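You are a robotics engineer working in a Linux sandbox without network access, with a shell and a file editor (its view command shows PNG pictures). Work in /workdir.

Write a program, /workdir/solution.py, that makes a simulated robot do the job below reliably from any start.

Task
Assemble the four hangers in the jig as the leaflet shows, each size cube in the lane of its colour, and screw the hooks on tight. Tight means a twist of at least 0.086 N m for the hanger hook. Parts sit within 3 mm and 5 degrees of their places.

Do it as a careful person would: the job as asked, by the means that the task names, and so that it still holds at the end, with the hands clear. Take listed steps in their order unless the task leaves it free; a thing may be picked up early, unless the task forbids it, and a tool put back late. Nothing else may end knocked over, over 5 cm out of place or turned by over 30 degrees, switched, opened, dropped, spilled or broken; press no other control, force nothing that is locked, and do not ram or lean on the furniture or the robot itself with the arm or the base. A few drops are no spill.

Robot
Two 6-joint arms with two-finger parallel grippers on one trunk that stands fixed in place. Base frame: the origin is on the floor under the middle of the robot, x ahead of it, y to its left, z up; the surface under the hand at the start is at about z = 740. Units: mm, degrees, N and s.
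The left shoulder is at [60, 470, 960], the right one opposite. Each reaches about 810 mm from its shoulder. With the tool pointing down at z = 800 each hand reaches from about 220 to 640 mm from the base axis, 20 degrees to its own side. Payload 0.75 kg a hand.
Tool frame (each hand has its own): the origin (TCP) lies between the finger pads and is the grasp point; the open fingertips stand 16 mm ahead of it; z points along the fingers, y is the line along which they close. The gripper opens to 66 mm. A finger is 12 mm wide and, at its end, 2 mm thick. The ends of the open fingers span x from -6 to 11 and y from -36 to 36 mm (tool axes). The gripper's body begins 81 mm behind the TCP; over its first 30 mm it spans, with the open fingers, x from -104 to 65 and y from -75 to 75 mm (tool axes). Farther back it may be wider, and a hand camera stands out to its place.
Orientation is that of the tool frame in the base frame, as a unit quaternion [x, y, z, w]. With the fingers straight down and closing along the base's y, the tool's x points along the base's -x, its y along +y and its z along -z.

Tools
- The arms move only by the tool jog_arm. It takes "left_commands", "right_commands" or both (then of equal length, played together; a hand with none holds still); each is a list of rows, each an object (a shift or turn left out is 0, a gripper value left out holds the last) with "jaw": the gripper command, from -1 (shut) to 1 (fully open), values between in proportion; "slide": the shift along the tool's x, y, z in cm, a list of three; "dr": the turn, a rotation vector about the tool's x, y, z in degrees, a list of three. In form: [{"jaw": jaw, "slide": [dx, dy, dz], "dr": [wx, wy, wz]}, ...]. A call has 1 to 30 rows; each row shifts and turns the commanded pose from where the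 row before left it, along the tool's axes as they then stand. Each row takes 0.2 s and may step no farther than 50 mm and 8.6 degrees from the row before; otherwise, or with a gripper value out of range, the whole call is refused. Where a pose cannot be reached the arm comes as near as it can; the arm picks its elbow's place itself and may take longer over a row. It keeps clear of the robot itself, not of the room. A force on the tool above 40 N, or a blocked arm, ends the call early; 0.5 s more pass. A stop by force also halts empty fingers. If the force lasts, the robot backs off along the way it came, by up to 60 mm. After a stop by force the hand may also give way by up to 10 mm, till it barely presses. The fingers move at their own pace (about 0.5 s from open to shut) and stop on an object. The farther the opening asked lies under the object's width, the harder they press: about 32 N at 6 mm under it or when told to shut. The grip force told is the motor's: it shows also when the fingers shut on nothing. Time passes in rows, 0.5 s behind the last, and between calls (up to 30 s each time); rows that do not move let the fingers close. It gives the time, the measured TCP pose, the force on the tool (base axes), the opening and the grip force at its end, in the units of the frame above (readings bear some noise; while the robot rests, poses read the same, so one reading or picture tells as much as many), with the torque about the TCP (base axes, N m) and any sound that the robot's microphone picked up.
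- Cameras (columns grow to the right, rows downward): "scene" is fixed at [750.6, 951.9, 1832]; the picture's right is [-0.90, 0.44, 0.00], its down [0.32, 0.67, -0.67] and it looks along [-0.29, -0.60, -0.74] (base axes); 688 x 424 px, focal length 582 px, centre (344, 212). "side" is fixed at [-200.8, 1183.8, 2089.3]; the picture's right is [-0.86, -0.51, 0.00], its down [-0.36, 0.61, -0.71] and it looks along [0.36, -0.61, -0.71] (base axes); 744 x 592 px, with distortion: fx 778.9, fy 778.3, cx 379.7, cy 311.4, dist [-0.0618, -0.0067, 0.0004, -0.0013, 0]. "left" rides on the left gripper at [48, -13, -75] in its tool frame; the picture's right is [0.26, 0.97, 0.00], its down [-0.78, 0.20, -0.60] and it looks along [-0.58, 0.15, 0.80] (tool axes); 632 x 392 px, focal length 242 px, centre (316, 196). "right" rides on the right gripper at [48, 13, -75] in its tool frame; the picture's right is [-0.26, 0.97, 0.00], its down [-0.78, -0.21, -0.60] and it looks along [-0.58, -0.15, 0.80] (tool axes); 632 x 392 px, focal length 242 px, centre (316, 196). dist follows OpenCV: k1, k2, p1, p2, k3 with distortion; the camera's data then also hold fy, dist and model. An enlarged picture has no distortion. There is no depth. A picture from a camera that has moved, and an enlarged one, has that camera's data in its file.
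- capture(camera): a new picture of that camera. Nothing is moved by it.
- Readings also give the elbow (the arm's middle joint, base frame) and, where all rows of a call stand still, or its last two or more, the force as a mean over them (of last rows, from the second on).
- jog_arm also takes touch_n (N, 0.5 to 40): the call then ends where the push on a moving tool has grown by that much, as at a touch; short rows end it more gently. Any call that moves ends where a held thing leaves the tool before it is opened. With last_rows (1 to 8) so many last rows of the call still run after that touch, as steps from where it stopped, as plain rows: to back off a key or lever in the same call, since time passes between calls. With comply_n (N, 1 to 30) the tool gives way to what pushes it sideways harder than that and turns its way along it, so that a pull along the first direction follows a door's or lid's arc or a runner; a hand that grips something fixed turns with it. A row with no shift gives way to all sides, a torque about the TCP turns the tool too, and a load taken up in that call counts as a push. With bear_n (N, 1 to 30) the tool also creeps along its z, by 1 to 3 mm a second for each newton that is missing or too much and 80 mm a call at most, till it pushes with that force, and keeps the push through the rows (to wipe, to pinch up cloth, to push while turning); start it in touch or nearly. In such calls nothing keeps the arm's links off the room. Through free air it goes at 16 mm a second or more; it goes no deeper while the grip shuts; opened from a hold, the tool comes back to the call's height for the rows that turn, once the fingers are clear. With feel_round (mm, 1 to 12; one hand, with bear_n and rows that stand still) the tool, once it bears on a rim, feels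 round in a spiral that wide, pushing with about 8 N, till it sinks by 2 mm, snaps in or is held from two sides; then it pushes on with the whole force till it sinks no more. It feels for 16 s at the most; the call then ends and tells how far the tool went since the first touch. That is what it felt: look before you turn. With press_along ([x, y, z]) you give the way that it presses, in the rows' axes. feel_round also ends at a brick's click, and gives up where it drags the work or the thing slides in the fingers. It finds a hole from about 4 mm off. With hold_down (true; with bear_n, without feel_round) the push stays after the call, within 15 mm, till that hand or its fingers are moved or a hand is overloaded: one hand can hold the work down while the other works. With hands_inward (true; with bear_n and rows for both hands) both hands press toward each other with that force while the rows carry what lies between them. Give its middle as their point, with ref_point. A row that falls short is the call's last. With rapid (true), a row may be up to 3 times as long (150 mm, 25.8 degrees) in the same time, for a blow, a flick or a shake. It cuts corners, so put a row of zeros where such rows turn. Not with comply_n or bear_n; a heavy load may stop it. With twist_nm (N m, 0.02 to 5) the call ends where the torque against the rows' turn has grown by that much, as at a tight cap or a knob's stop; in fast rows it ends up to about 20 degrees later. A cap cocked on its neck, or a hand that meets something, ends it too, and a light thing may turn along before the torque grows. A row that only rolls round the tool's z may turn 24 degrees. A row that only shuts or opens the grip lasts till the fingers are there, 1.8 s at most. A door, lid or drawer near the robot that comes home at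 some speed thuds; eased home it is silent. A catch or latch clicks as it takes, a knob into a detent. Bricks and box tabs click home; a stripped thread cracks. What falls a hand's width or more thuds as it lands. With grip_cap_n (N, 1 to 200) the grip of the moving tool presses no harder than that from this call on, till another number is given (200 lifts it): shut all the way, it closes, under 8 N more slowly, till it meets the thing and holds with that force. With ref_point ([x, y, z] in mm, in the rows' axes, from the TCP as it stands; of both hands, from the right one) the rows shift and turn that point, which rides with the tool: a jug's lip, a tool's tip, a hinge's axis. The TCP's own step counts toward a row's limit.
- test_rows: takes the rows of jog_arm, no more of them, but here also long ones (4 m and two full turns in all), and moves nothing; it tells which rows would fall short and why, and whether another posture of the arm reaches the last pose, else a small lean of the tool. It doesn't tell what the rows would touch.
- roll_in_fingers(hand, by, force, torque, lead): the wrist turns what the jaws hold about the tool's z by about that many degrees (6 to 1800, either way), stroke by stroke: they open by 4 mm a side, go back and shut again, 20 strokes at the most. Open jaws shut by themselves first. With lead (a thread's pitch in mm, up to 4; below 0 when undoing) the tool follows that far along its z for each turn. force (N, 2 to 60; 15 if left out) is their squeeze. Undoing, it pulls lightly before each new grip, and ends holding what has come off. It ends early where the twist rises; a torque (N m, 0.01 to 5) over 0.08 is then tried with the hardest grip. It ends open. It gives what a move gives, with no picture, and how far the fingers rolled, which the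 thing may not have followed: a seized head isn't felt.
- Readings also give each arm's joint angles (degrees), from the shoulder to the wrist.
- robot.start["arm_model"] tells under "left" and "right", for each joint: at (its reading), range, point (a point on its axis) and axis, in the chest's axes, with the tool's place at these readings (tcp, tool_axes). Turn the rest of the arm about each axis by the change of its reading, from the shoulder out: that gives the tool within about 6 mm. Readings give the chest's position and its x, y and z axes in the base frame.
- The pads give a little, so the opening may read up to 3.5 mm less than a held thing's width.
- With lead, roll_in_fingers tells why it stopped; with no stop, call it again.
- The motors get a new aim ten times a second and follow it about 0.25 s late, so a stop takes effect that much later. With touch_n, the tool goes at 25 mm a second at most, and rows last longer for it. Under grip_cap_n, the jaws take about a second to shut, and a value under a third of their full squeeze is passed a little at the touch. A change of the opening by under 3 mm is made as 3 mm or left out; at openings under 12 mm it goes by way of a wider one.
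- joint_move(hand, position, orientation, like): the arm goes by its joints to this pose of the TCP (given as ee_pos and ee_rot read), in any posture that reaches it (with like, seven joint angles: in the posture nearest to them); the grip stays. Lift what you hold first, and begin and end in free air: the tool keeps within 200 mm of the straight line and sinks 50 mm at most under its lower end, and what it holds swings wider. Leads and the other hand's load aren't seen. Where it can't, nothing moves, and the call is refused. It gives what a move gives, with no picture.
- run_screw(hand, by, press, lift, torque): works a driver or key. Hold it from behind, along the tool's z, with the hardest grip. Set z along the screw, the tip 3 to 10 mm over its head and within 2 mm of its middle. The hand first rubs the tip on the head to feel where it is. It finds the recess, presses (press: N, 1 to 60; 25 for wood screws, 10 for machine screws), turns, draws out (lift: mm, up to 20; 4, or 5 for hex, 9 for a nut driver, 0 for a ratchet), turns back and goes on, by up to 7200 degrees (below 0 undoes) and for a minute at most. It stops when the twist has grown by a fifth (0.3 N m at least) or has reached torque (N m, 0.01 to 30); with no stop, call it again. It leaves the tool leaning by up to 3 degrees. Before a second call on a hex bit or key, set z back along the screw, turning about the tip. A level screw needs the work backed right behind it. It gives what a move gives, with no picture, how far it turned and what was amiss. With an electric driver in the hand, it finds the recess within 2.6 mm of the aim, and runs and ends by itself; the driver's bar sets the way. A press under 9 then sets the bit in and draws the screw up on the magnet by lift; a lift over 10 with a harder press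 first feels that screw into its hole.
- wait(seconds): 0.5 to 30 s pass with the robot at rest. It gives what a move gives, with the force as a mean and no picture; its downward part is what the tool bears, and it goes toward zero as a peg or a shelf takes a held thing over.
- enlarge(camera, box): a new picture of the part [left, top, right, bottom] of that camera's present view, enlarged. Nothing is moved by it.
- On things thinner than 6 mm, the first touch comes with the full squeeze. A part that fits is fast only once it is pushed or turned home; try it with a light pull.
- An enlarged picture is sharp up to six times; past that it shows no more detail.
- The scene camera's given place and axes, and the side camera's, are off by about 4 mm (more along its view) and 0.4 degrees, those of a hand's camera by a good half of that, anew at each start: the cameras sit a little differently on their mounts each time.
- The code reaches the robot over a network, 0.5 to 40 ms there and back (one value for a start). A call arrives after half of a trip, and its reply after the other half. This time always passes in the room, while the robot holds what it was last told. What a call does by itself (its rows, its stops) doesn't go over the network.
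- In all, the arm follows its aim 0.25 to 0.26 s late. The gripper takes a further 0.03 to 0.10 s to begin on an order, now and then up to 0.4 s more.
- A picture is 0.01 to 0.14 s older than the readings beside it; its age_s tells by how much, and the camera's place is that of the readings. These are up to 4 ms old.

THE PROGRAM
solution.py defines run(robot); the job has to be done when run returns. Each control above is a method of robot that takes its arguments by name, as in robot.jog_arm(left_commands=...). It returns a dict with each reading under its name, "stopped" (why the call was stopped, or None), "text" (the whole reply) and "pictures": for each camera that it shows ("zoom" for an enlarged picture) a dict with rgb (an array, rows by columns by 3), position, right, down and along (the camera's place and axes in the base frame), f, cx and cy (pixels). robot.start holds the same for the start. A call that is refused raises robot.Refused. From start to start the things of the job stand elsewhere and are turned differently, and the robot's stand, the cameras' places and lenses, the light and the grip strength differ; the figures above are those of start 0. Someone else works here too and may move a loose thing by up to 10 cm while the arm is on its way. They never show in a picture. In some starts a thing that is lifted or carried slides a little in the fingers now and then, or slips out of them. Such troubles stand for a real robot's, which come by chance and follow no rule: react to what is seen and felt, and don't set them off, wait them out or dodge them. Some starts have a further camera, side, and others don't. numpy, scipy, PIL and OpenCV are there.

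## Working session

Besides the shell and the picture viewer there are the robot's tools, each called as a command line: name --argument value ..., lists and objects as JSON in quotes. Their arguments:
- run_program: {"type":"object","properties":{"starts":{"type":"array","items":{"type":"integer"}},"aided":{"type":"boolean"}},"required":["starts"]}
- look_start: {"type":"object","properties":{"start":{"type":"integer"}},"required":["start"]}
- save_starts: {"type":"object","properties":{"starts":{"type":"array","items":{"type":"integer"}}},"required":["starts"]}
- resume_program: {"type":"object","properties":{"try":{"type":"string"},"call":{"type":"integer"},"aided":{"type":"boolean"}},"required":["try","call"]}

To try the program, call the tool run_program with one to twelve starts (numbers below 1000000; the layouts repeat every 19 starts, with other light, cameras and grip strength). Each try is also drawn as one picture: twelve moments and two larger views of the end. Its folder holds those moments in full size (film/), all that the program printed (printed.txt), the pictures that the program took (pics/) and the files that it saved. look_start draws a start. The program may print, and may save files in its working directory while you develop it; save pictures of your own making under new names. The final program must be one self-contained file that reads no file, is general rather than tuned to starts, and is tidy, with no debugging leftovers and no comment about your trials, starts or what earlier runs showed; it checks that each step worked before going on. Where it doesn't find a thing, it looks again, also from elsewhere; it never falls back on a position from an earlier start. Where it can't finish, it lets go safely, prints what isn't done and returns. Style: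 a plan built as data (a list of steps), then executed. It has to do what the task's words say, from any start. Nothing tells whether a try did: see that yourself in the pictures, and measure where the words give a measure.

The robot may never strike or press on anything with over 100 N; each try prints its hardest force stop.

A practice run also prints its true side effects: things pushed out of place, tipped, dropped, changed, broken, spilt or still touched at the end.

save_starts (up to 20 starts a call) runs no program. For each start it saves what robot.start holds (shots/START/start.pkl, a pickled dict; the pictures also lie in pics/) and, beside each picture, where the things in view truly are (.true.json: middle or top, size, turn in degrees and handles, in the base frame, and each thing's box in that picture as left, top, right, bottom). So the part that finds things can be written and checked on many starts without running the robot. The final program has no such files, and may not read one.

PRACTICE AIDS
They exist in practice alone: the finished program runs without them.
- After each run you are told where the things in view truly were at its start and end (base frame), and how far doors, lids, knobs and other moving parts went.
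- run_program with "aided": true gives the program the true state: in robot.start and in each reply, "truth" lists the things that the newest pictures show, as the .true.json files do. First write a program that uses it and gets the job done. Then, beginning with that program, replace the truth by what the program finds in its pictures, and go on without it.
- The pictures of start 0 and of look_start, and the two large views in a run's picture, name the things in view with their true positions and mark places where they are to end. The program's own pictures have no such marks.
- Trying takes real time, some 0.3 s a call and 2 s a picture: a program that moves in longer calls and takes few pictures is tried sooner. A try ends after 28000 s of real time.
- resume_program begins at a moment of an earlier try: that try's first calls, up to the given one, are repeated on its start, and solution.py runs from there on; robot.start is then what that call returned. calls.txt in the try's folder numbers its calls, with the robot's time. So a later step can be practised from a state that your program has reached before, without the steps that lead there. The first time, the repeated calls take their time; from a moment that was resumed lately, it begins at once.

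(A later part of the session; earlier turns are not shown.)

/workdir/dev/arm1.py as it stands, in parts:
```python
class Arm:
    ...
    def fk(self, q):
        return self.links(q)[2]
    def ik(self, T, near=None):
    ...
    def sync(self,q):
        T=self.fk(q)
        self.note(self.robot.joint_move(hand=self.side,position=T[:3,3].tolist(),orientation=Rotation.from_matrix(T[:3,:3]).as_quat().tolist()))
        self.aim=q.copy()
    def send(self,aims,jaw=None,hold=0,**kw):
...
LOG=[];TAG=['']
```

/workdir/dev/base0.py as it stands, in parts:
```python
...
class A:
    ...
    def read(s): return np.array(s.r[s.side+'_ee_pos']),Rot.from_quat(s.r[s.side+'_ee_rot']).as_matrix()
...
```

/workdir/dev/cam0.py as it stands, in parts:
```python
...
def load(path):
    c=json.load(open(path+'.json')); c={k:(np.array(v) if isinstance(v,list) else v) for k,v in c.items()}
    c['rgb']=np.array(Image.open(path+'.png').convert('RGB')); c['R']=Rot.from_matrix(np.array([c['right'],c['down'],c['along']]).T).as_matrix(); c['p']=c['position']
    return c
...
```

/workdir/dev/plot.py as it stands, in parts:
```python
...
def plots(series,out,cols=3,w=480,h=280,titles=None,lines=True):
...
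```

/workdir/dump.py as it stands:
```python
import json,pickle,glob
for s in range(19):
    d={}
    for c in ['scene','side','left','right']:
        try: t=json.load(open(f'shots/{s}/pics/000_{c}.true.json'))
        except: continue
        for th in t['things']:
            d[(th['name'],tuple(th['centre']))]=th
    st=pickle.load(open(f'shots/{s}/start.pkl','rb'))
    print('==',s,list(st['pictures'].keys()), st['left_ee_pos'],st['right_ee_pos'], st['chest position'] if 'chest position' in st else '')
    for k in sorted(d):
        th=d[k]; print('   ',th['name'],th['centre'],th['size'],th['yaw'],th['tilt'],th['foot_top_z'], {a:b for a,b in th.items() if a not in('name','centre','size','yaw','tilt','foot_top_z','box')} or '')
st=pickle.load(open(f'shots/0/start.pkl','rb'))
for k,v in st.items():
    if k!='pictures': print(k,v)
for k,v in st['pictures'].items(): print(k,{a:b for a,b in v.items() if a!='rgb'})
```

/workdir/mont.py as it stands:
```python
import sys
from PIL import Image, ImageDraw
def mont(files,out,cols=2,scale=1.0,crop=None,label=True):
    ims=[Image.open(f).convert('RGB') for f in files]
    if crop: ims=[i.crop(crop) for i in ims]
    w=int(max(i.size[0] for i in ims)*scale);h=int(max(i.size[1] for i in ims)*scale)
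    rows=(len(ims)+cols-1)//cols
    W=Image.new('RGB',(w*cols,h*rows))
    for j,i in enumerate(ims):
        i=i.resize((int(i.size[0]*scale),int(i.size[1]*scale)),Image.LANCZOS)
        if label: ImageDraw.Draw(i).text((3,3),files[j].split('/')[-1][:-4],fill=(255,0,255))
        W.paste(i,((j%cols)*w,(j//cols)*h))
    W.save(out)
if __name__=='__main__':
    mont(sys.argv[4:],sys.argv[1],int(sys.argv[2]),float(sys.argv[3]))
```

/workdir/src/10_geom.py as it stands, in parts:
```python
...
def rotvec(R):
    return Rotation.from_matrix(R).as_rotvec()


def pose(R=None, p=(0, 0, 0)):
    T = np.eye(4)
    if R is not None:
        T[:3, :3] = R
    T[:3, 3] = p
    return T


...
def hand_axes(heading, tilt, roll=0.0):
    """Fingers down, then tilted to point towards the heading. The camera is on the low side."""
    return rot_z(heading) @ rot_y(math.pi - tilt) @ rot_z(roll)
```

View /tmp/p.png

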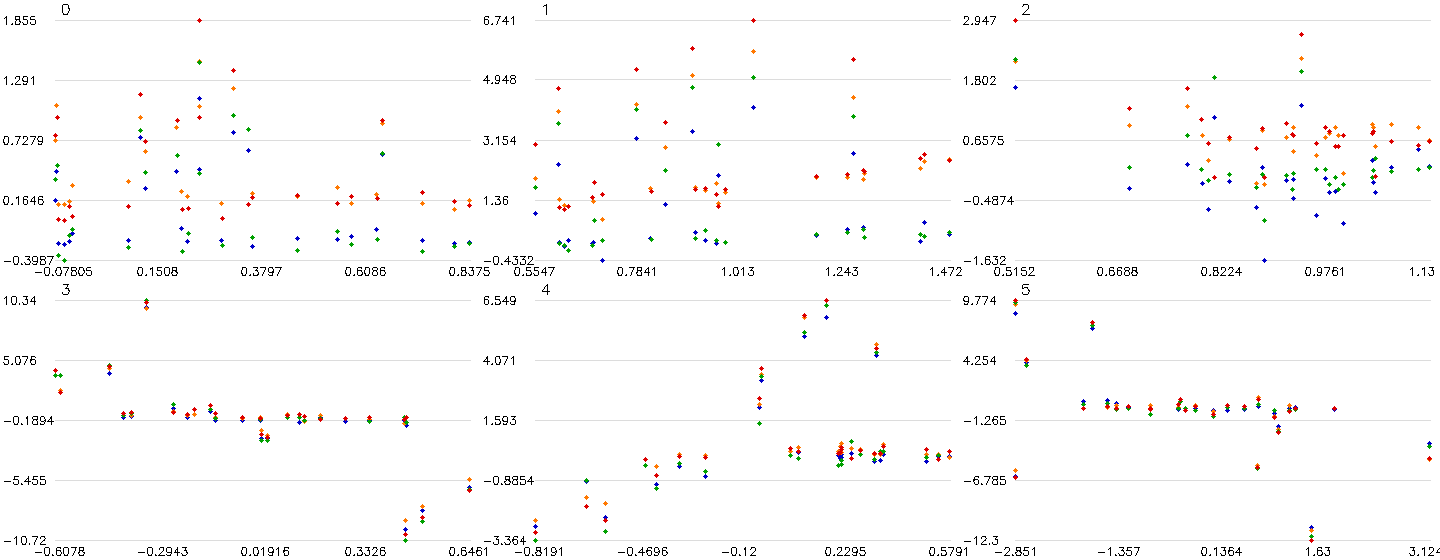

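View /tmp/f.png

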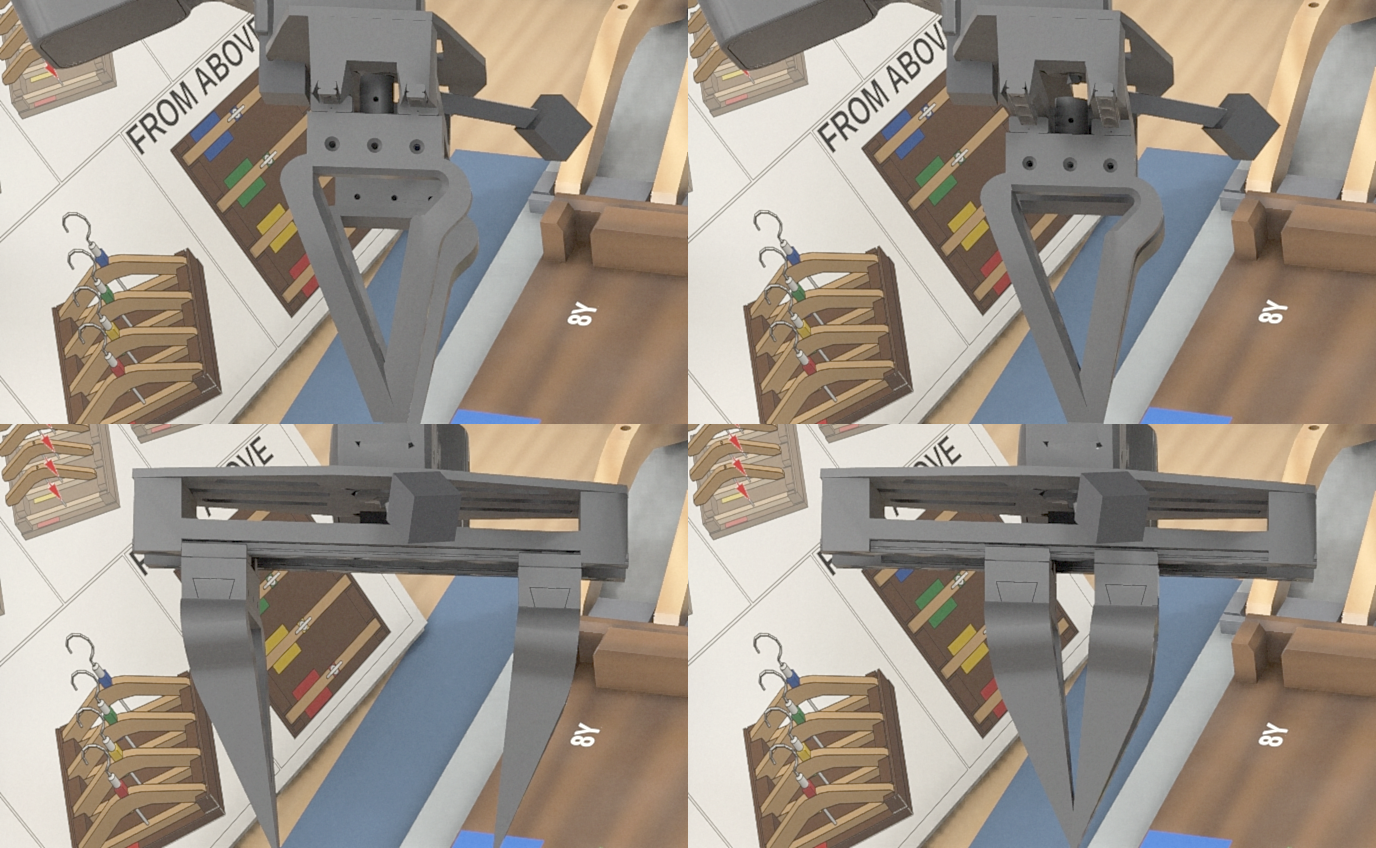

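```bash
cd /workdir; cat > /tmp/an7b.py <<'E'
import pickle,sys,numpy as np,cv2
RAD=np.pi/180
np.set_printoptions(precision=1,suppress=True,linewidth=170)
L=pickle.load(open(f'runs/007_start3/log.pkl','rb'))
t=0
for i,l in enumerate(L):
    if i%4==0: print(i,l[2]/RAD,(l[3]-l[2])/RAD,(L[i+3][3]-L[i+3][2])/RAD,'%.1f'%(l[5]['t']-L[i-1][5]['t']),l[5]['stopped'],l[5]['left_ft_force'])
E
python3 /tmp/an7b.py; sed -n '5,12p' runs/007_start3/calls.txt | cut -c1-300
```

```text
0 [ -6.9  -6.3 113.7  23.5  50.5 -68.6] [ 0.2  1.3  1.  -0.2  0.2  0.1] [ 0.2  1.4  0.7 -0.3  0.3 -0.1] -251.0 None [0.9, -0.1, -1.7]
4 [ -16.4   -5.9  133.    82.3   39.8 -108. ] [ 0.1  1.3 -0.2 -0.7  0.5  0.3] [ 0.3  1.4  0.7 -0.2 -0.3  0.1] 3.2 None [2.2, 0.6, -1.0]
8 [-12.3  16.9 113.5  85.6  42.6 -88.7] [-0.2  0.2  1.1 -0.1 -0.  -0.6] [-0.3  1.8  0.7  0.  -0.  -0.1] 1.5 None [-2.8, -0.1, 0.5]
12 [  5.6  29.8  86.  -13.4  40.3 -23.8] [-0.3  0.2  1.1  0.3  0.1 -0.5] [-0.2  0.3  0.3  0.  -0.1 -0.2] 4.7 None [-3.0, -0.8, 1.3]
16 [ -0.6  45.5  58.1  17.6  43.3 -26.6] [ 0.1  0.1  1.4 -0.3 -0.2 -0.1] [-0.2  0.1  0.5  0.   0.  -0.3] 1.8 None [-3.4, 0.4, 0.4]
20 [  8.7  29.4  64.2 -30.9  57.5  66.8] [-0.3  1.9  0.3  0.5 -0.5 -0.5] [ 0.1  2.1  1.   0.4 -0.1 -0.2] 4.3 None [4.3, -1.0, -0.2]
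24 [ -0.2  20.2 103.6  12.7  47.8 -53.4] [ 0.2  1.6 -0.2 -0.3  0.4 -0.1] [-0.2  0.1 -0.1 -0.4  0.5  0. ] 5.5 None [3.4, -0.5, -0.5]
28 [  4.7  44.4  55.2 -43.1  23.2  49.2] [-0.2  0.2  1.3  0.8  0.2 -1. ] [ 0.2  2.6  0.7  0.9  0.1 -1. ] 4.8 None [-3.9, 1.6, 0.1]
32 [ 4.1 39.8 67.1 -1.  78.1 13.7] [ 0.3  2.2 -0.3 -0.1 -0.1 -0.1] [-0.1  0.6 -0.3 -0.2  0.3 -0.4] 2.9 None [3.4, -0.5, -1.9]
36 [  1.4  15.9  99.5   2.3  60.6 -12.6] [ 0.1  1.8 -0.5 -0.   0.6 -0.1] [ 0.2  0.4  0.4 -0.2  0.5 -0.2] 1.9 None [3.1, 0.1, 0.4]
40 [ -0.4   8.  103.9  14.5  43.5 -78. ] [ 0.2  1.7 -0.5 -0.5  1.   0.4] [-0.1  1.6 -0.3 -0.3  0.6  0.2] 3.1 None [3.0, 0.7, 0.2]
44 [ 12.5   1.2 113.4 -35.7  42.4  61.5] [-0.3  1.4 -0.1  0.4  0.1 -0.4] [ 0.3  1.7 -0.3  0.1  0.6  0.1] 6.3 None [3.1, -0.2, -0.5]
48 [-0.9 49.7 45.7  4.1 74.5 24.2] [ 0.1  0.5  0.9 -0.3  0.   0.2] [ 0.1  0.7 -0.3  0.3  0.4 -0.1] 3.3 None [-5.4, -0.5, -0.5]
52 [ 12.   -7.6 126.2 -20.9  44.8 102. ] [-0.4  1.1 -0.2  0.4  0.3 -0.8] [-0.2  1.2 -0.1  0.2  0.3 -0.3] 3.9 None [2.2, -0.5, 0.8]
56 [ -6.   27.6  68.4  22.3  61.2 -53. ] [ 0.1  0.3  1.  -0.4 -0.   0.1] [ 0.3  2.   0.9 -0.2  0.2  0.1] 7.2 None [-4.8, -0.7, -0.9]
60 [ 11.2   0.4 134.1 -36.9  22.7  -1.3] [-0.2  1.2 -0.3  0.8  0.6 -0.7] [-0.3 -0.   0.1  0.3  0.2 -0.5] 3.1 None [2.2, -1.0, -0.9]
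64 [ 22.8  23.6 116.6 -97.2  55.4 177.5] [-0.4 -0.1  0.7  1.1 -0.8 -2.4] [ 0.6  2.1  1.1  3.7 -1.6 -4.9] 8.3 None [-1.7, 0.9, 1.0]
68 [ -20.6   10.6  133.5   87.3   46.4 -161.8] [ 0.4  1.2  0.3 -9.6 -1.7  8.8] [ 0.6  0.1  0.9 -9.  -1.9  8.6] 15.5 None [2.1, 0.5, -0.9]
72 [ 17.8  -0.9 140.5 -59.5  34.4  83. ] [  0.4   1.4   0.    9.2   3.4 -11.1] [  0.7   1.   -0.7   9.6   3.2 -11.1] 11.0 None [3.0, -1.1, -0.1]
76 [ -11.9   33.3   86.1   73.8   53.6 -152.2] [ 0.9  2.8  1.8 -5.7 -0.5  4.2] [ 0.6  4.4  1.3 -6.1 -0.7  4. ] 10.4 None [-1.4, -0.4, 0.7]
80 [ 20.2  14.5 102.6 -56.5  53.9  37.9] [ 0.4  4.7  0.1  4.1  1.6 -5.6] [ 0.4  3.4  0.4  3.7  2.2 -5.5] 8.9 None [4.0, -1.4, -0.9]
84 [  3.6   9.9 112.8   2.8  52.1  35.6] [ 1.2  4.3 -0.5 -1.9  5.2  0.8] [ 0.7  3.2 -0.2 -1.8  5.8  0.8] 2.9 None [2.8, -0.6, -0.7]
88 [  0.5  14.5  94.8   4.1  48.5 -28. ] [ 1.3  4.2 -0.5 -2.2  5.   1.2] [ 1.2  5.8 -0.9 -1.8  4.7  0.6] 3.3 None [-2.3, -0.5, 0.4]
92 [  8.2  -0.6 124.1 -11.3  49.3  55.9] [ 0.5  3.7 -1.   0.5  5.7 -1.9] [ 1.1  2.4 -0.2  0.6  5.8 -1.9] 3.9 None [3.0, -0.9, -0.9]
96 [-15.7  10.2 123.9  74.1  46.1 -98.2] [ 0.9  1.3  0.7 -8.7  0.   8.2] [ 0.5  2.9  0.2 -7.8 -0.3  7.1] 7.3 None [-1.9, 0.8, 0.9]
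100 [  35.1   17.4  139.9  -89.3   66.9 -164.9] [ 1.5 -0.5  1.9  4.8 -2.6 -6.1] [ 1.1 -0.4  1.7  3.9 -2.6 -5.9] 7.6 None [0.7, -0.7, 0.2]
5 7.3 s jog_arm
6 9.0 s jog_arm
7 12.2 s jog_arm
8 13.9 s jog_arm
9 14.8 s jog_arm
10 16.5 s jog_arm
11 18.0 s jog_arm
12 19.7 s jog_arm
```

```bash
cd /workdir; cat > /tmp/an7.py <<'E'
import pickle,sys,numpy as np,cv2
sys.path.insert(0,'dev')
from plot import plots
exec(open('src/10_geom.py').read());exec(open('dev/arm1.py').read())
class Rb: start=pickle.load(open('shots/3/start.pkl','rb'))
A_=Arm(Rb,'left')
np.set_printoptions(precision=3,suppress=True,linewidth=170)
ser=[[] for _ in range(12)]
def jac(q):
    T=A_.fk(q);return np.array([np.r_[(A_.fk(q+d)[:3,3]-T[:3,3])/1000,rotvec(A_.fk(q+d)[:3,:3]@T[:3,:3].T)] for d in np.eye(6)*1e-6]).T/1e-6
for st in (3,22):
    L=[l for l in pickle.load(open(f'runs/007_start{st}/log.pkl','rb'))[:64] if isinstance(l[1],tuple)]
    Q=np.array([l[2] for l in L]);S=np.array([l[1] for l in L]);D=np.array([l[3]-l[2] for l in L])/RAD
    TAU=np.array([jac(l[3]).T@np.r_[l[5]['left_ft_force'],l[5]['left_moment']] for l in L])
    a=np.sin(Q[:,1]+11.23*RAD);b=np.sin(Q[:,1]+Q[:,2]);c=np.cos(Q[:,1]+Q[:,2])*np.cos(Q[:,3])*np.sin(Q[:,4])+b*np.cos(Q[:,4])
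    h3=b*np.sin(Q[:,3])*np.sin(Q[:,4]);h4=b*np.cos(Q[:,3])*np.cos(Q[:,4])+np.cos(Q[:,1]+Q[:,2])*np.sin(Q[:,4])
    X=[np.c_[a*0+1],np.c_[a,b,c],np.c_[b,c],np.c_[h3],np.c_[h4],np.c_[a*0+1]]
    for j in range(6):
        A=np.c_[X[j],-S[:,j],X[j][:,:(3 if j in(1,2) else 0)]*-S[:,j:j+1]];x=np.linalg.lstsq(A,D[:,j],rcond=None)[0];print(st,j,x,'res',(A@x-D[:,j]).std().round(3))
        B=np.c_[X[j],TAU[:,j]];y=np.linalg.lstsq(B,D[:,j],rcond=None)[0];print('    from tau',y,(B@y-D[:,j]).std().round(3),'tau amp',(TAU[:,j]*-S[:,j]).mean().round(3))
        g=[Q[:,1],a+.55*b+.1*c,b+.2*c,h3,h4,Q[:,5]][j]
        for s in (1,-1): ser[j].append((g[S[:,j]==s],D[S[:,j]==s,j]));ser[6+j].append((TAU[S[:,j]==s,j],D[S[:,j]==s,j]))
plots(ser,'/tmp/p.png',lines=False,titles=range(12),h=230)
E
python3 /tmp/an7.py
```

```text
3 0 [-0.008  0.198] res 0.061
    from tau [-0.008  0.002] 0.207 tau amp 0.003
3 1 [ 0.876  0.68  -0.018  0.372  0.455  0.057  0.385] res 0.109
    from tau [ 0.357  0.67  -0.022  1.197] 0.455 tau amp 0.425
3 2 [ 0.169  0.502  0.737 -0.181 -0.383] res 0.156
    from tau [0.128 0.508 0.639] 0.337 tau amp 0.385
3 3 [-0.729  0.083] res 0.218
    from tau [-0.755 -0.325] 0.233 tau amp 0.003
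3 4 [0.378 0.114] res 0.182
    from tau [ 0.371 -0.184] 0.214 tau amp -0.026
3 5 [-0.143  0.014] res 0.29
    from tau [-0.124  3.27 ] 0.283 tau amp 0.001
22 0 [-0.071  0.178] res 0.081
    from tau [-0.071  0.084] 0.194 tau amp 0.034
22 1 [ 1.072  0.563 -0.005 -0.144  0.506  0.745  0.103] res 0.104
    from tau [ 0.857  0.587 -0.213  1.022] 0.547 tau amp 0.443
22 2 [ 0.265  0.268  1.213 -0.904 -0.11 ] res 0.191
    from tau [0.262 0.19  0.511] 0.244 tau amp 0.513
22 3 [-0.762  0.044] res 0.231
    from tau [-0.755  0.113] 0.234 tau amp 0.021
22 4 [0.508 0.087] res 0.196
    from tau [ 0.501 -0.119] 0.212 tau amp -0.035
22 5 [-0.259  0.016] res 0.295
    from tau [-0.256  1.863] 0.292 tau amp 0.011
```

View /tmp/p.png

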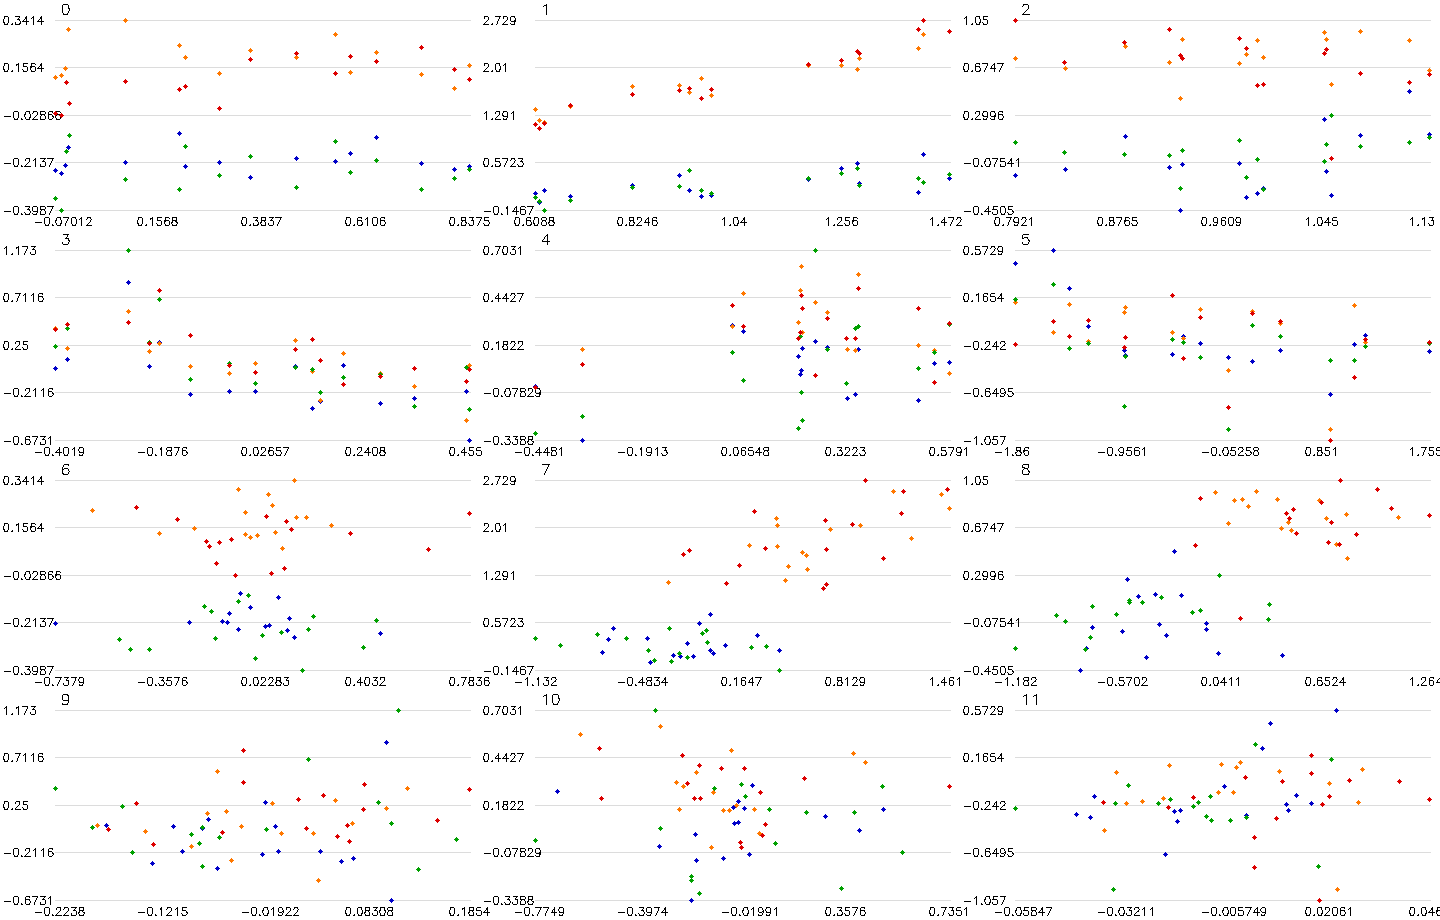

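```bash
cd /workdir; cat src/10_geom.py dev/arm1.py > solution.py; cat >> solution.py <<'E'
import pickle
def run(robot):
    L=Arm(robot,'left');R=Arm(robot,'right')
    R.sync(R.ik(pose(hand_axes(0,0),[330,-480,1100])))
    q0=L.ik(pose(hand_axes(-40*RAD,40*RAD),[560,0,930]))
    L.sync(q0)
    e=np.eye(6)*RAD
    def log(): LOG.append(('left',TAG[0],L.aim.copy(),L.q.copy(),L.res,{k:v for k,v in L.reply.items() if k not in('pictures','text','truth')}))
    for j,st in [(5,.1),(4,.08),(2,.12)]:
        TAG[0]='m%d'%j
        for s in [1]*12+[-1]*14:
            L.sync(L.aim+e[j]*st*s);log()
    for j,st in [(4,.08)]:
        TAG[0]='t%d'%j
        for s in [1]*12+[-1]*14:
            L.send([L.aim+e[j]*st*s],touch_n=25)
        TAG[0]='w%d'%j
        for s in [1]*12+[-1]*14:
            L.send([L.aim+e[j]*st*s],twist_nm=4)
        TAG[0]='c%d'%j
        for s in [1]*12+[-1]*14:
            L.send([L.aim+e[j]*st*s],comply_n=30)
    pickle.dump(LOG,open('log.pkl','wb'))
E
cat > /tmp/an8.py <<'E'
import pickle,sys,numpy as np
sys.path.insert(0,'dev')
from plot import plots
RAD=np.pi/180
L=pickle.load(open(f'runs/008_start3/log.pkl','rb'))
S=[];T=list(dict.fromkeys(l[1] for l in L))
for t in T:
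    r=[l for l in L if l[1]==t];j=int(t[1])
    a=np.array([l[2] for l in r])/RAD;m=np.array([l[3] for l in r])/RAD
    S.append([(a[:,j]-a[0,j],m[:,k]-a[0,k]) for k in [j]+[k for k in (2,3,4,5) if k!=j]]);print(t,r[1][5]['t']-r[0][5]['t'])
plots(S,'/tmp/p.png',titles=T)
E
```

```text
(no output)
```

run_program --starts '[3]'

```text
start 3: the program ran to its end; ended at 116 s after 158 calls; force stops 0; side effects: none; picture: runs/008_start3/film.png
truly, at the start (base frame, mm): hanger jig middle [465.0, -20.0, 771.0], turned -90.0 degrees; hanger bar middle [435.0, 283.0, 799.0], turned -90.0 degrees; hanger yoke middle [435.0, -323.0, 781.0], turned -90.0 degrees; red size cube middle [299.0, 451.0, 748.0], turned -131.0 degrees; hanger bar middle [490.0, 283.0, 799.0], turned -90.0 degrees; hanger yoke middle [490.0, -323.0, 781.0], turned -90.0 degrees; yellow size cube middle [356.0, 475.0, 748.0], turned -117.0 degrees; hanger bar middle [545.0, 283.0, 799.0], turned -90.0 degrees; hanger yoke middle [545.0, -323.0, 781.0], turned -90.0 degrees; green size cube middle [287.0, 287.0, 748.0], turned 88.0 degrees; hanger bar middle [600.0, 283.0, 799.0], turned -90.0 degrees; hanger yoke middle [600.0, -323.0, 781.0], turned -90.0 degrees; blue size cube middle [281.0, 396.0, 748.0], turned 84.0 degrees; hanger hook middle [355.0, -225.0, 789.0], turned 0.0 degrees; hanger hook middle [355.0, -293.0, 789.0], turned 0.0 degrees; hanger hook middle [355.0, -361.0, 789.0], turned 0.0 degrees
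truly, at the end (base frame, mm): hanger jig middle [465.0, -20.0, 771.0], turned -90.0 degrees; hanger bar middle [435.0, 283.0, 799.0], turned -90.0 degrees; hanger yoke middle [435.0, -323.0, 781.0], turned -90.0 degrees; red size cube middle [299.0, 451.0, 748.0], turned -131.0 degrees; hanger bar middle [490.0, 283.0, 799.0], turned -90.0 degrees; hanger yoke middle [490.0, -323.0, 781.0], turned -90.0 degrees; yellow size cube middle [356.0, 475.0, 748.0], turned -117.0 degrees; hanger bar middle [545.0, 283.0, 799.0], turned -90.0 degrees; hanger yoke middle [545.0, -323.0, 781.0], turned -90.0 degrees; green size cube middle [287.0, 287.0, 748.0], turned 88.0 degrees; hanger bar middle [600.0, 283.0, 799.0], turned -90.0 degrees; hanger yoke middle [600.0, -323.0, 781.0], turned -90.0 degrees; blue size cube middle [281.0, 396.0, 748.0], turned 84.0 degrees; hanger hook middle [355.0, -225.0, 789.0], turned 0.0 degrees; hanger hook middle [355.0, -293.0, 789.0], turned 0.0 degrees; hanger hook middle [355.0, -361.0, 789.0], turned 0.0 degrees
```

```bash
cd /workdir; python3 /tmp/an8.py
```

```text
m5 0.6999999999999993
m4 0.6999999999999993
m2 0.6999999999999957
t4 0.7999999999999972
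w4 0.7000000000000028
c4 0.7000000000000028
```

View /tmp/p.png

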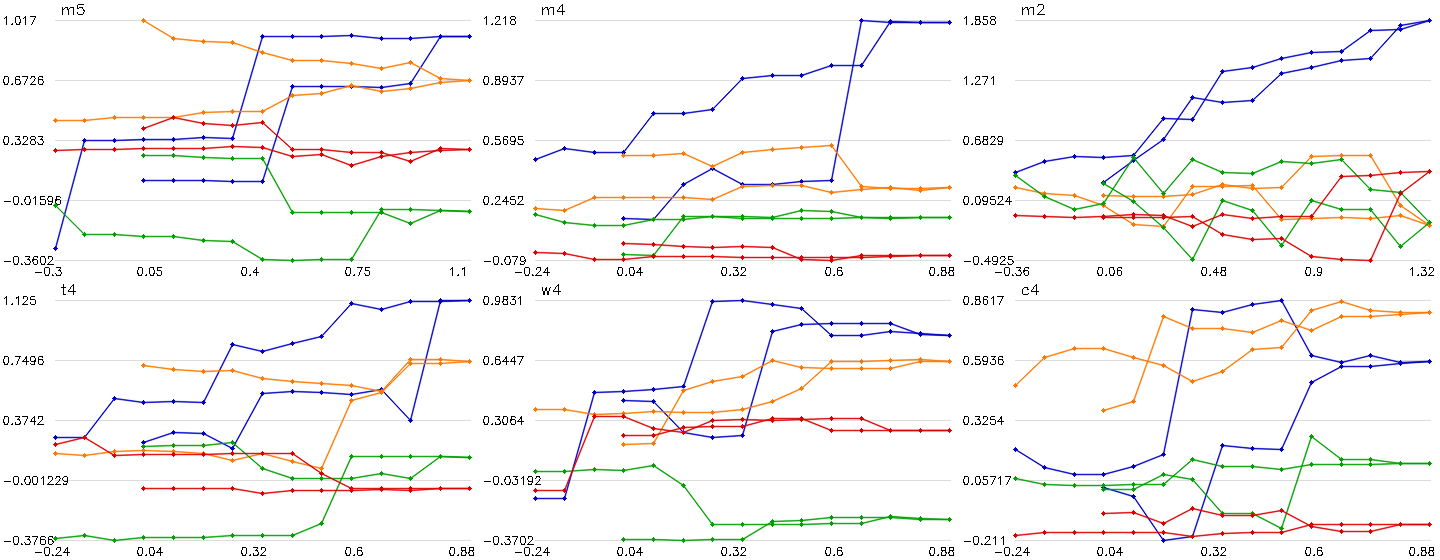

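```bash
cd /workdir; cat start0/pics/000_left.json; echo; cat runs/007_start3/pics/$(ls runs/007_start3/pics | grep json | grep zoom | head -1); echo; python3 - <<'E'
import pickle
s=pickle.load(open('/workdir/shots/3/start.pkl','rb'))
print({k:v for k,v in s['pictures']['left'].items() if k!='rgb'})
print(s['arm_model']['left']); print(s['arm_model']['right']['axis'])
print(s.keys())
E
python3 dump.py >/dev/null 2>&1; head -30 /tmp/dump.txt | cut -c1-220
```

```text
{"position": [286.5, 294.0, 1165.7], "right": [-0.2547, 0.967, 0.0093], "down": [0.7817, 0.2002, 0.5907], "along": [0.5693, 0.1578, -0.8069], "f": 242.0, "cx": 316.0, "cy": 196.0, "age_s": 0.129}
{"position": [206.1, 878.2, 1456.6], "right": [-0.9791, -0.2034, 0.0], "down": [-0.1353, 0.651, -0.7469], "along": [0.152, -0.7313, -0.6649], "f": 2377.1, "cx": 849.5, "cy": 631.4, "age_s": 0.102}
{'position': array([ 333. ,  361.1, 1160. ]), 'right': array([-0.2557,  0.9667,  0.0077]), 'down': array([0.784 , 0.2028, 0.5867]), 'along': array([ 0.5656,  0.1561, -0.8098]), 'f': 242.0, 'cx': 316.0, 'cy': 196.0, 'age_s': 0.032}
{'at': [16.66, -4.17, 0.0, 90.15, -0.02, 94.92, 16.61], 'range': [[-175.0, 175.0], [-104.0, 70.0], [0.0, 0.0], [2.0, 178.0], [-175.0, 175.0], [-105.0, 126.0], [-175.0, 175.0]], 'point': [[60.0, 470.0, -48.0], [60.0, 470.0, 0.0], [60.0, 470.0, 0.0], [96.0, 459.2, 303.5], [287.1, 402.0, 317.6], [382.7, 373.4, 324.6], [381.2, 373.9, 219.8]], 'axis': [[0.0, 0.0, -1.0], [0.2867, 0.958, 0.0], [0.0, 0.0, 0.0], [0.2867, 0.958, 0.0], [-0.9557, 0.286, -0.0701], [0.2867, 0.958, 0.0003], [0.0149, -0.0047, 0.9999]], 'slides': [False, False, False, False, False, False, False], 'tcp': [379.8, 374.4, 124.9], 'tool_axes': [[-0.9999, 0.0001, 0.0141], [0.0001, 1.0, 0.0047], [-0.0141, 0.0047, -0.9999]]}
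[[0.0, 0.0, 1.0], [-0.8421, 0.5393, 0.0], [0.0, 0.0, 0.0], [-0.8421, 0.5393, 0.0], [0.5376, 0.8395, 0.0792], [-0.8421, 0.5393, 0.0008], [-0.0113, -0.016, -0.9998]]
dict_keys(['stopped', 'text', 't', 'left_ee_pos', 'left_ee_rot', 'left_ft_force', 'left_moment', 'left_finger_gap', 'left_gripper_force', 'left_joint angles', 'left_elbow', 'right_ee_pos', 'right_ee_rot', 'right_ft_force', 'right_moment', 'right_finger_gap', 'right_gripper_force', 'right_joint angles', 'right_elbow', 'chest position', 'chest axes', 'pictures', 'arm_model'])
== 0 ['scene', 'right', 'left', 'side'] [333.7, 306.5, 1090.9] [396.4, -600.0, 959.3] [-0.0, -0.1, 960.0]
    blue size cube [359.0, 398.0, 760.0] [16.0, 16.0, 16.0] 12.0 0 [752.0, 768.0] 
    green size cube [389.0, 310.0, 760.0] [16.0, 16.0, 16.0] -170.0 0 [752.0, 768.0] 
    hanger bar [435.0, 283.0, 799.0] [250.0, 14.0, 94.0] -90.0 0 [752.0, 846.0] 
    hanger bar [490.0, 283.0, 799.0] [250.0, 14.0, 94.0] -90.0 0 [752.0, 846.0] 
    hanger bar [545.0, 283.0, 799.0] [250.0, 14.0, 94.0] -90.0 0 [752.0, 846.0] 
    hanger bar [600.0, 283.0, 799.0] [250.0, 14.0, 94.0] -90.0 0 [752.0, 846.0] 
    hanger hook [355.0, -361.0, 789.0] [44.0, 13.0, 75.0] 0.0 0 [752.0, 827.0] 
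    hanger hook [355.0, -293.0, 789.0] [44.0, 13.0, 75.0] 0.0 0 [752.0, 827.0] 
    hanger hook [355.0, -225.0, 789.0] [44.0, 13.0, 75.0] 0.0 0 [752.0, 827.0] 
    hanger jig [454.0, -40.0, 771.0] [270.0, 256.0, 38.0] -88.0 0 [752.0, 790.0] 
    hanger yoke [435.0, -323.0, 781.0] [250.0, 14.0, 58.0] -90.0 0 [752.0, 810.0] 
    hanger yoke [490.0, -323.0, 781.0] [250.0, 14.0, 58.0] -90.0 0 [752.0, 810.0] 
    hanger yoke [545.0, -323.0, 781.0] [250.0, 14.0, 58.0] -90.0 0 [752.0, 810.0] 
    hanger yoke [600.0, -323.0, 781.0] [250.0, 14.0, 58.0] -90.0 0 [752.0, 810.0] 
    red size cube [382.0, 469.0, 748.0] [16.0, 16.0, 16.0] 131.0 0 [740.0, 756.0] 
    yellow size cube [395.0, 380.0, 760.0] [16.0, 16.0, 16.0] -56.0 0 [752.0, 768.0] 
== 1 ['scene', 'right', 'left', 'side'] [387.5, 382.4, 1075.4] [396.8, -602.0, 1000.1] [0.0, 0.0, 960.2]
    blue size cube [344.0, 462.0, 748.0] [16.0, 16.0, 16.0] 84.0 0 [740.0, 756.0] 
    green size cube [287.0, 229.0, 760.0] [16.0, 16.0, 16.0] -132.0 0 [752.0, 768.0] 
    hanger bar [385.0, 283.0, 799.0] [250.0, 14.0, 94.0] -90.0 0 [752.0, 846.0] 
    hanger bar [440.0, 283.0, 799.0] [250.0, 14.0, 94.0] -90.0 0 [752.0, 846.0] 
    hanger bar [495.0, 283.0, 799.0] [250.0, 14.0, 94.0] -90.0 0 [752.0, 846.0] 
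    hanger bar [550.0, 283.0, 799.0] [250.0, 14.0, 94.0] -90.0 0 [752.0, 846.0] 
    hanger hook [305.0, -361.0, 789.0] [44.0, 13.0, 75.0] 0.0 0 [752.0, 827.0] 
    hanger hook [305.0, -293.0, 789.0] [44.0, 13.0, 75.0] 0.0 0 [752.0, 827.0] 
    hanger hook [305.0, -225.0, 789.0] [44.0, 13.0, 75.0] 0.0 0 [752.0, 827.0] 
    hanger jig [415.0, -20.0, 771.0] [270.0, 256.0, 38.0] -90.0 0 [752.0, 790.0] 
    hanger yoke [385.0, -323.0, 781.0] [250.0, 14.0, 58.0] -90.0 0 [752.0, 810.0] 
    hanger yoke [440.0, -323.0, 781.0] [250.0, 14.0, 58.0] -90.0 0 [752.0, 810.0] 
```

```bash
cd /workdir; ls runs/003_start17/pics | grep png | head -60 | tr '\n' ' '; python3 mont.py /tmp/m.png 2 1 shots/6/pics/*scene.png shots/9/pics/*scene.png shots/13/pics/*scene.png shots/5/pics/*scene.png
```

```text
000_left.png 000_right.png 000_scene.png 000_side.png 008_zoom.png 009_zoom.png 010_zoom.png 011_zoom.png 012_zoom.png 013_zoom.png 014_zoom.png 015_zoom.png 016_zoom.png 017_zoom.png 018_zoom.png 019_zoom.png 020_zoom.png 021_zoom.png 022_zoom.png 023_zoom.png 024_zoom.png 025_zoom.png 026_zoom.png 027_zoom.png 
```

View /tmp/m.png

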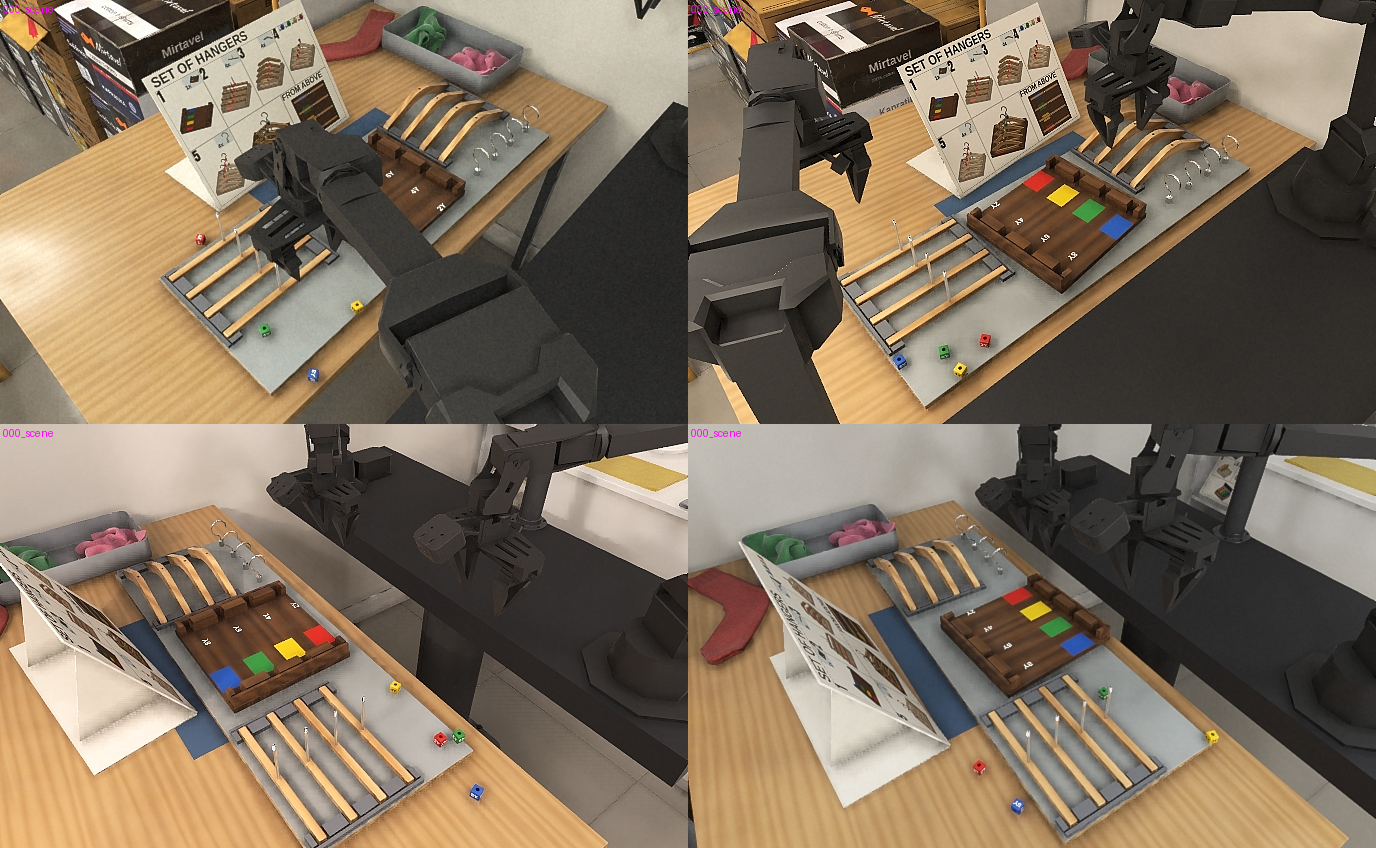

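```bash
cd /workdir; cat dev/cam0.py; python3 - <<'E'
import pickle,cv2,numpy as np
s=pickle.load(open('/workdir/shots/0/start.pkl','rb'))['pictures']
a=cv2.resize(s['scene']['rgb'],None,fx=2,fy=2,interpolation=cv2.INTER_CUBIC);b=cv2.resize(s['side']['rgb'],None,fx=2,fy=2,interpolation=cv2.INTER_CUBIC)
g=lambda x:(255*(x[...,::-1]/255)**.7).astype(np.uint8)
cv2.imwrite('/tmp/a.png',g(a));cv2.imwrite('/tmp/b.png',g(b))
E
```

```text
import numpy as np, json, cv2
from PIL import Image
from scipy.spatial.transform import Rotation as Rot
from scipy.optimize import least_squares
np.set_printoptions(suppress=True,linewidth=200,precision=2)
def load(path):
    c=json.load(open(path+'.json')); c={k:(np.array(v) if isinstance(v,list) else v) for k,v in c.items()}
    c['rgb']=np.array(Image.open(path+'.png').convert('RGB')); c['R']=Rot.from_matrix(np.array([c['right'],c['down'],c['along']]).T).as_matrix(); c['p']=c['position']
    return c
def proj(c,P):
    d=(np.array(P,float)-c['p'])@c['R']
    return d[...,:2]/d[...,2:]*c['f']+[c['cx'],c['cy']]
def ray(c,uv):
    uv=np.array(uv,float); d=np.concatenate([(uv-[c['cx'],c['cy']])/c['f'],np.ones(uv.shape[:-1]+(1,))],-1)@c['R'].T
    return d
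def back(c,uv,z,ax=2):
    d=ray(c,uv); return c['p']+d*((z-c['p'][ax])/d[...,ax])[...,None]
def adj(c,x):
    c=dict(c); c['R']=Rot.from_rotvec(np.radians(x[3:6])).as_matrix()@c['R']; c['p']=c['p']+x[:3]; return c
```

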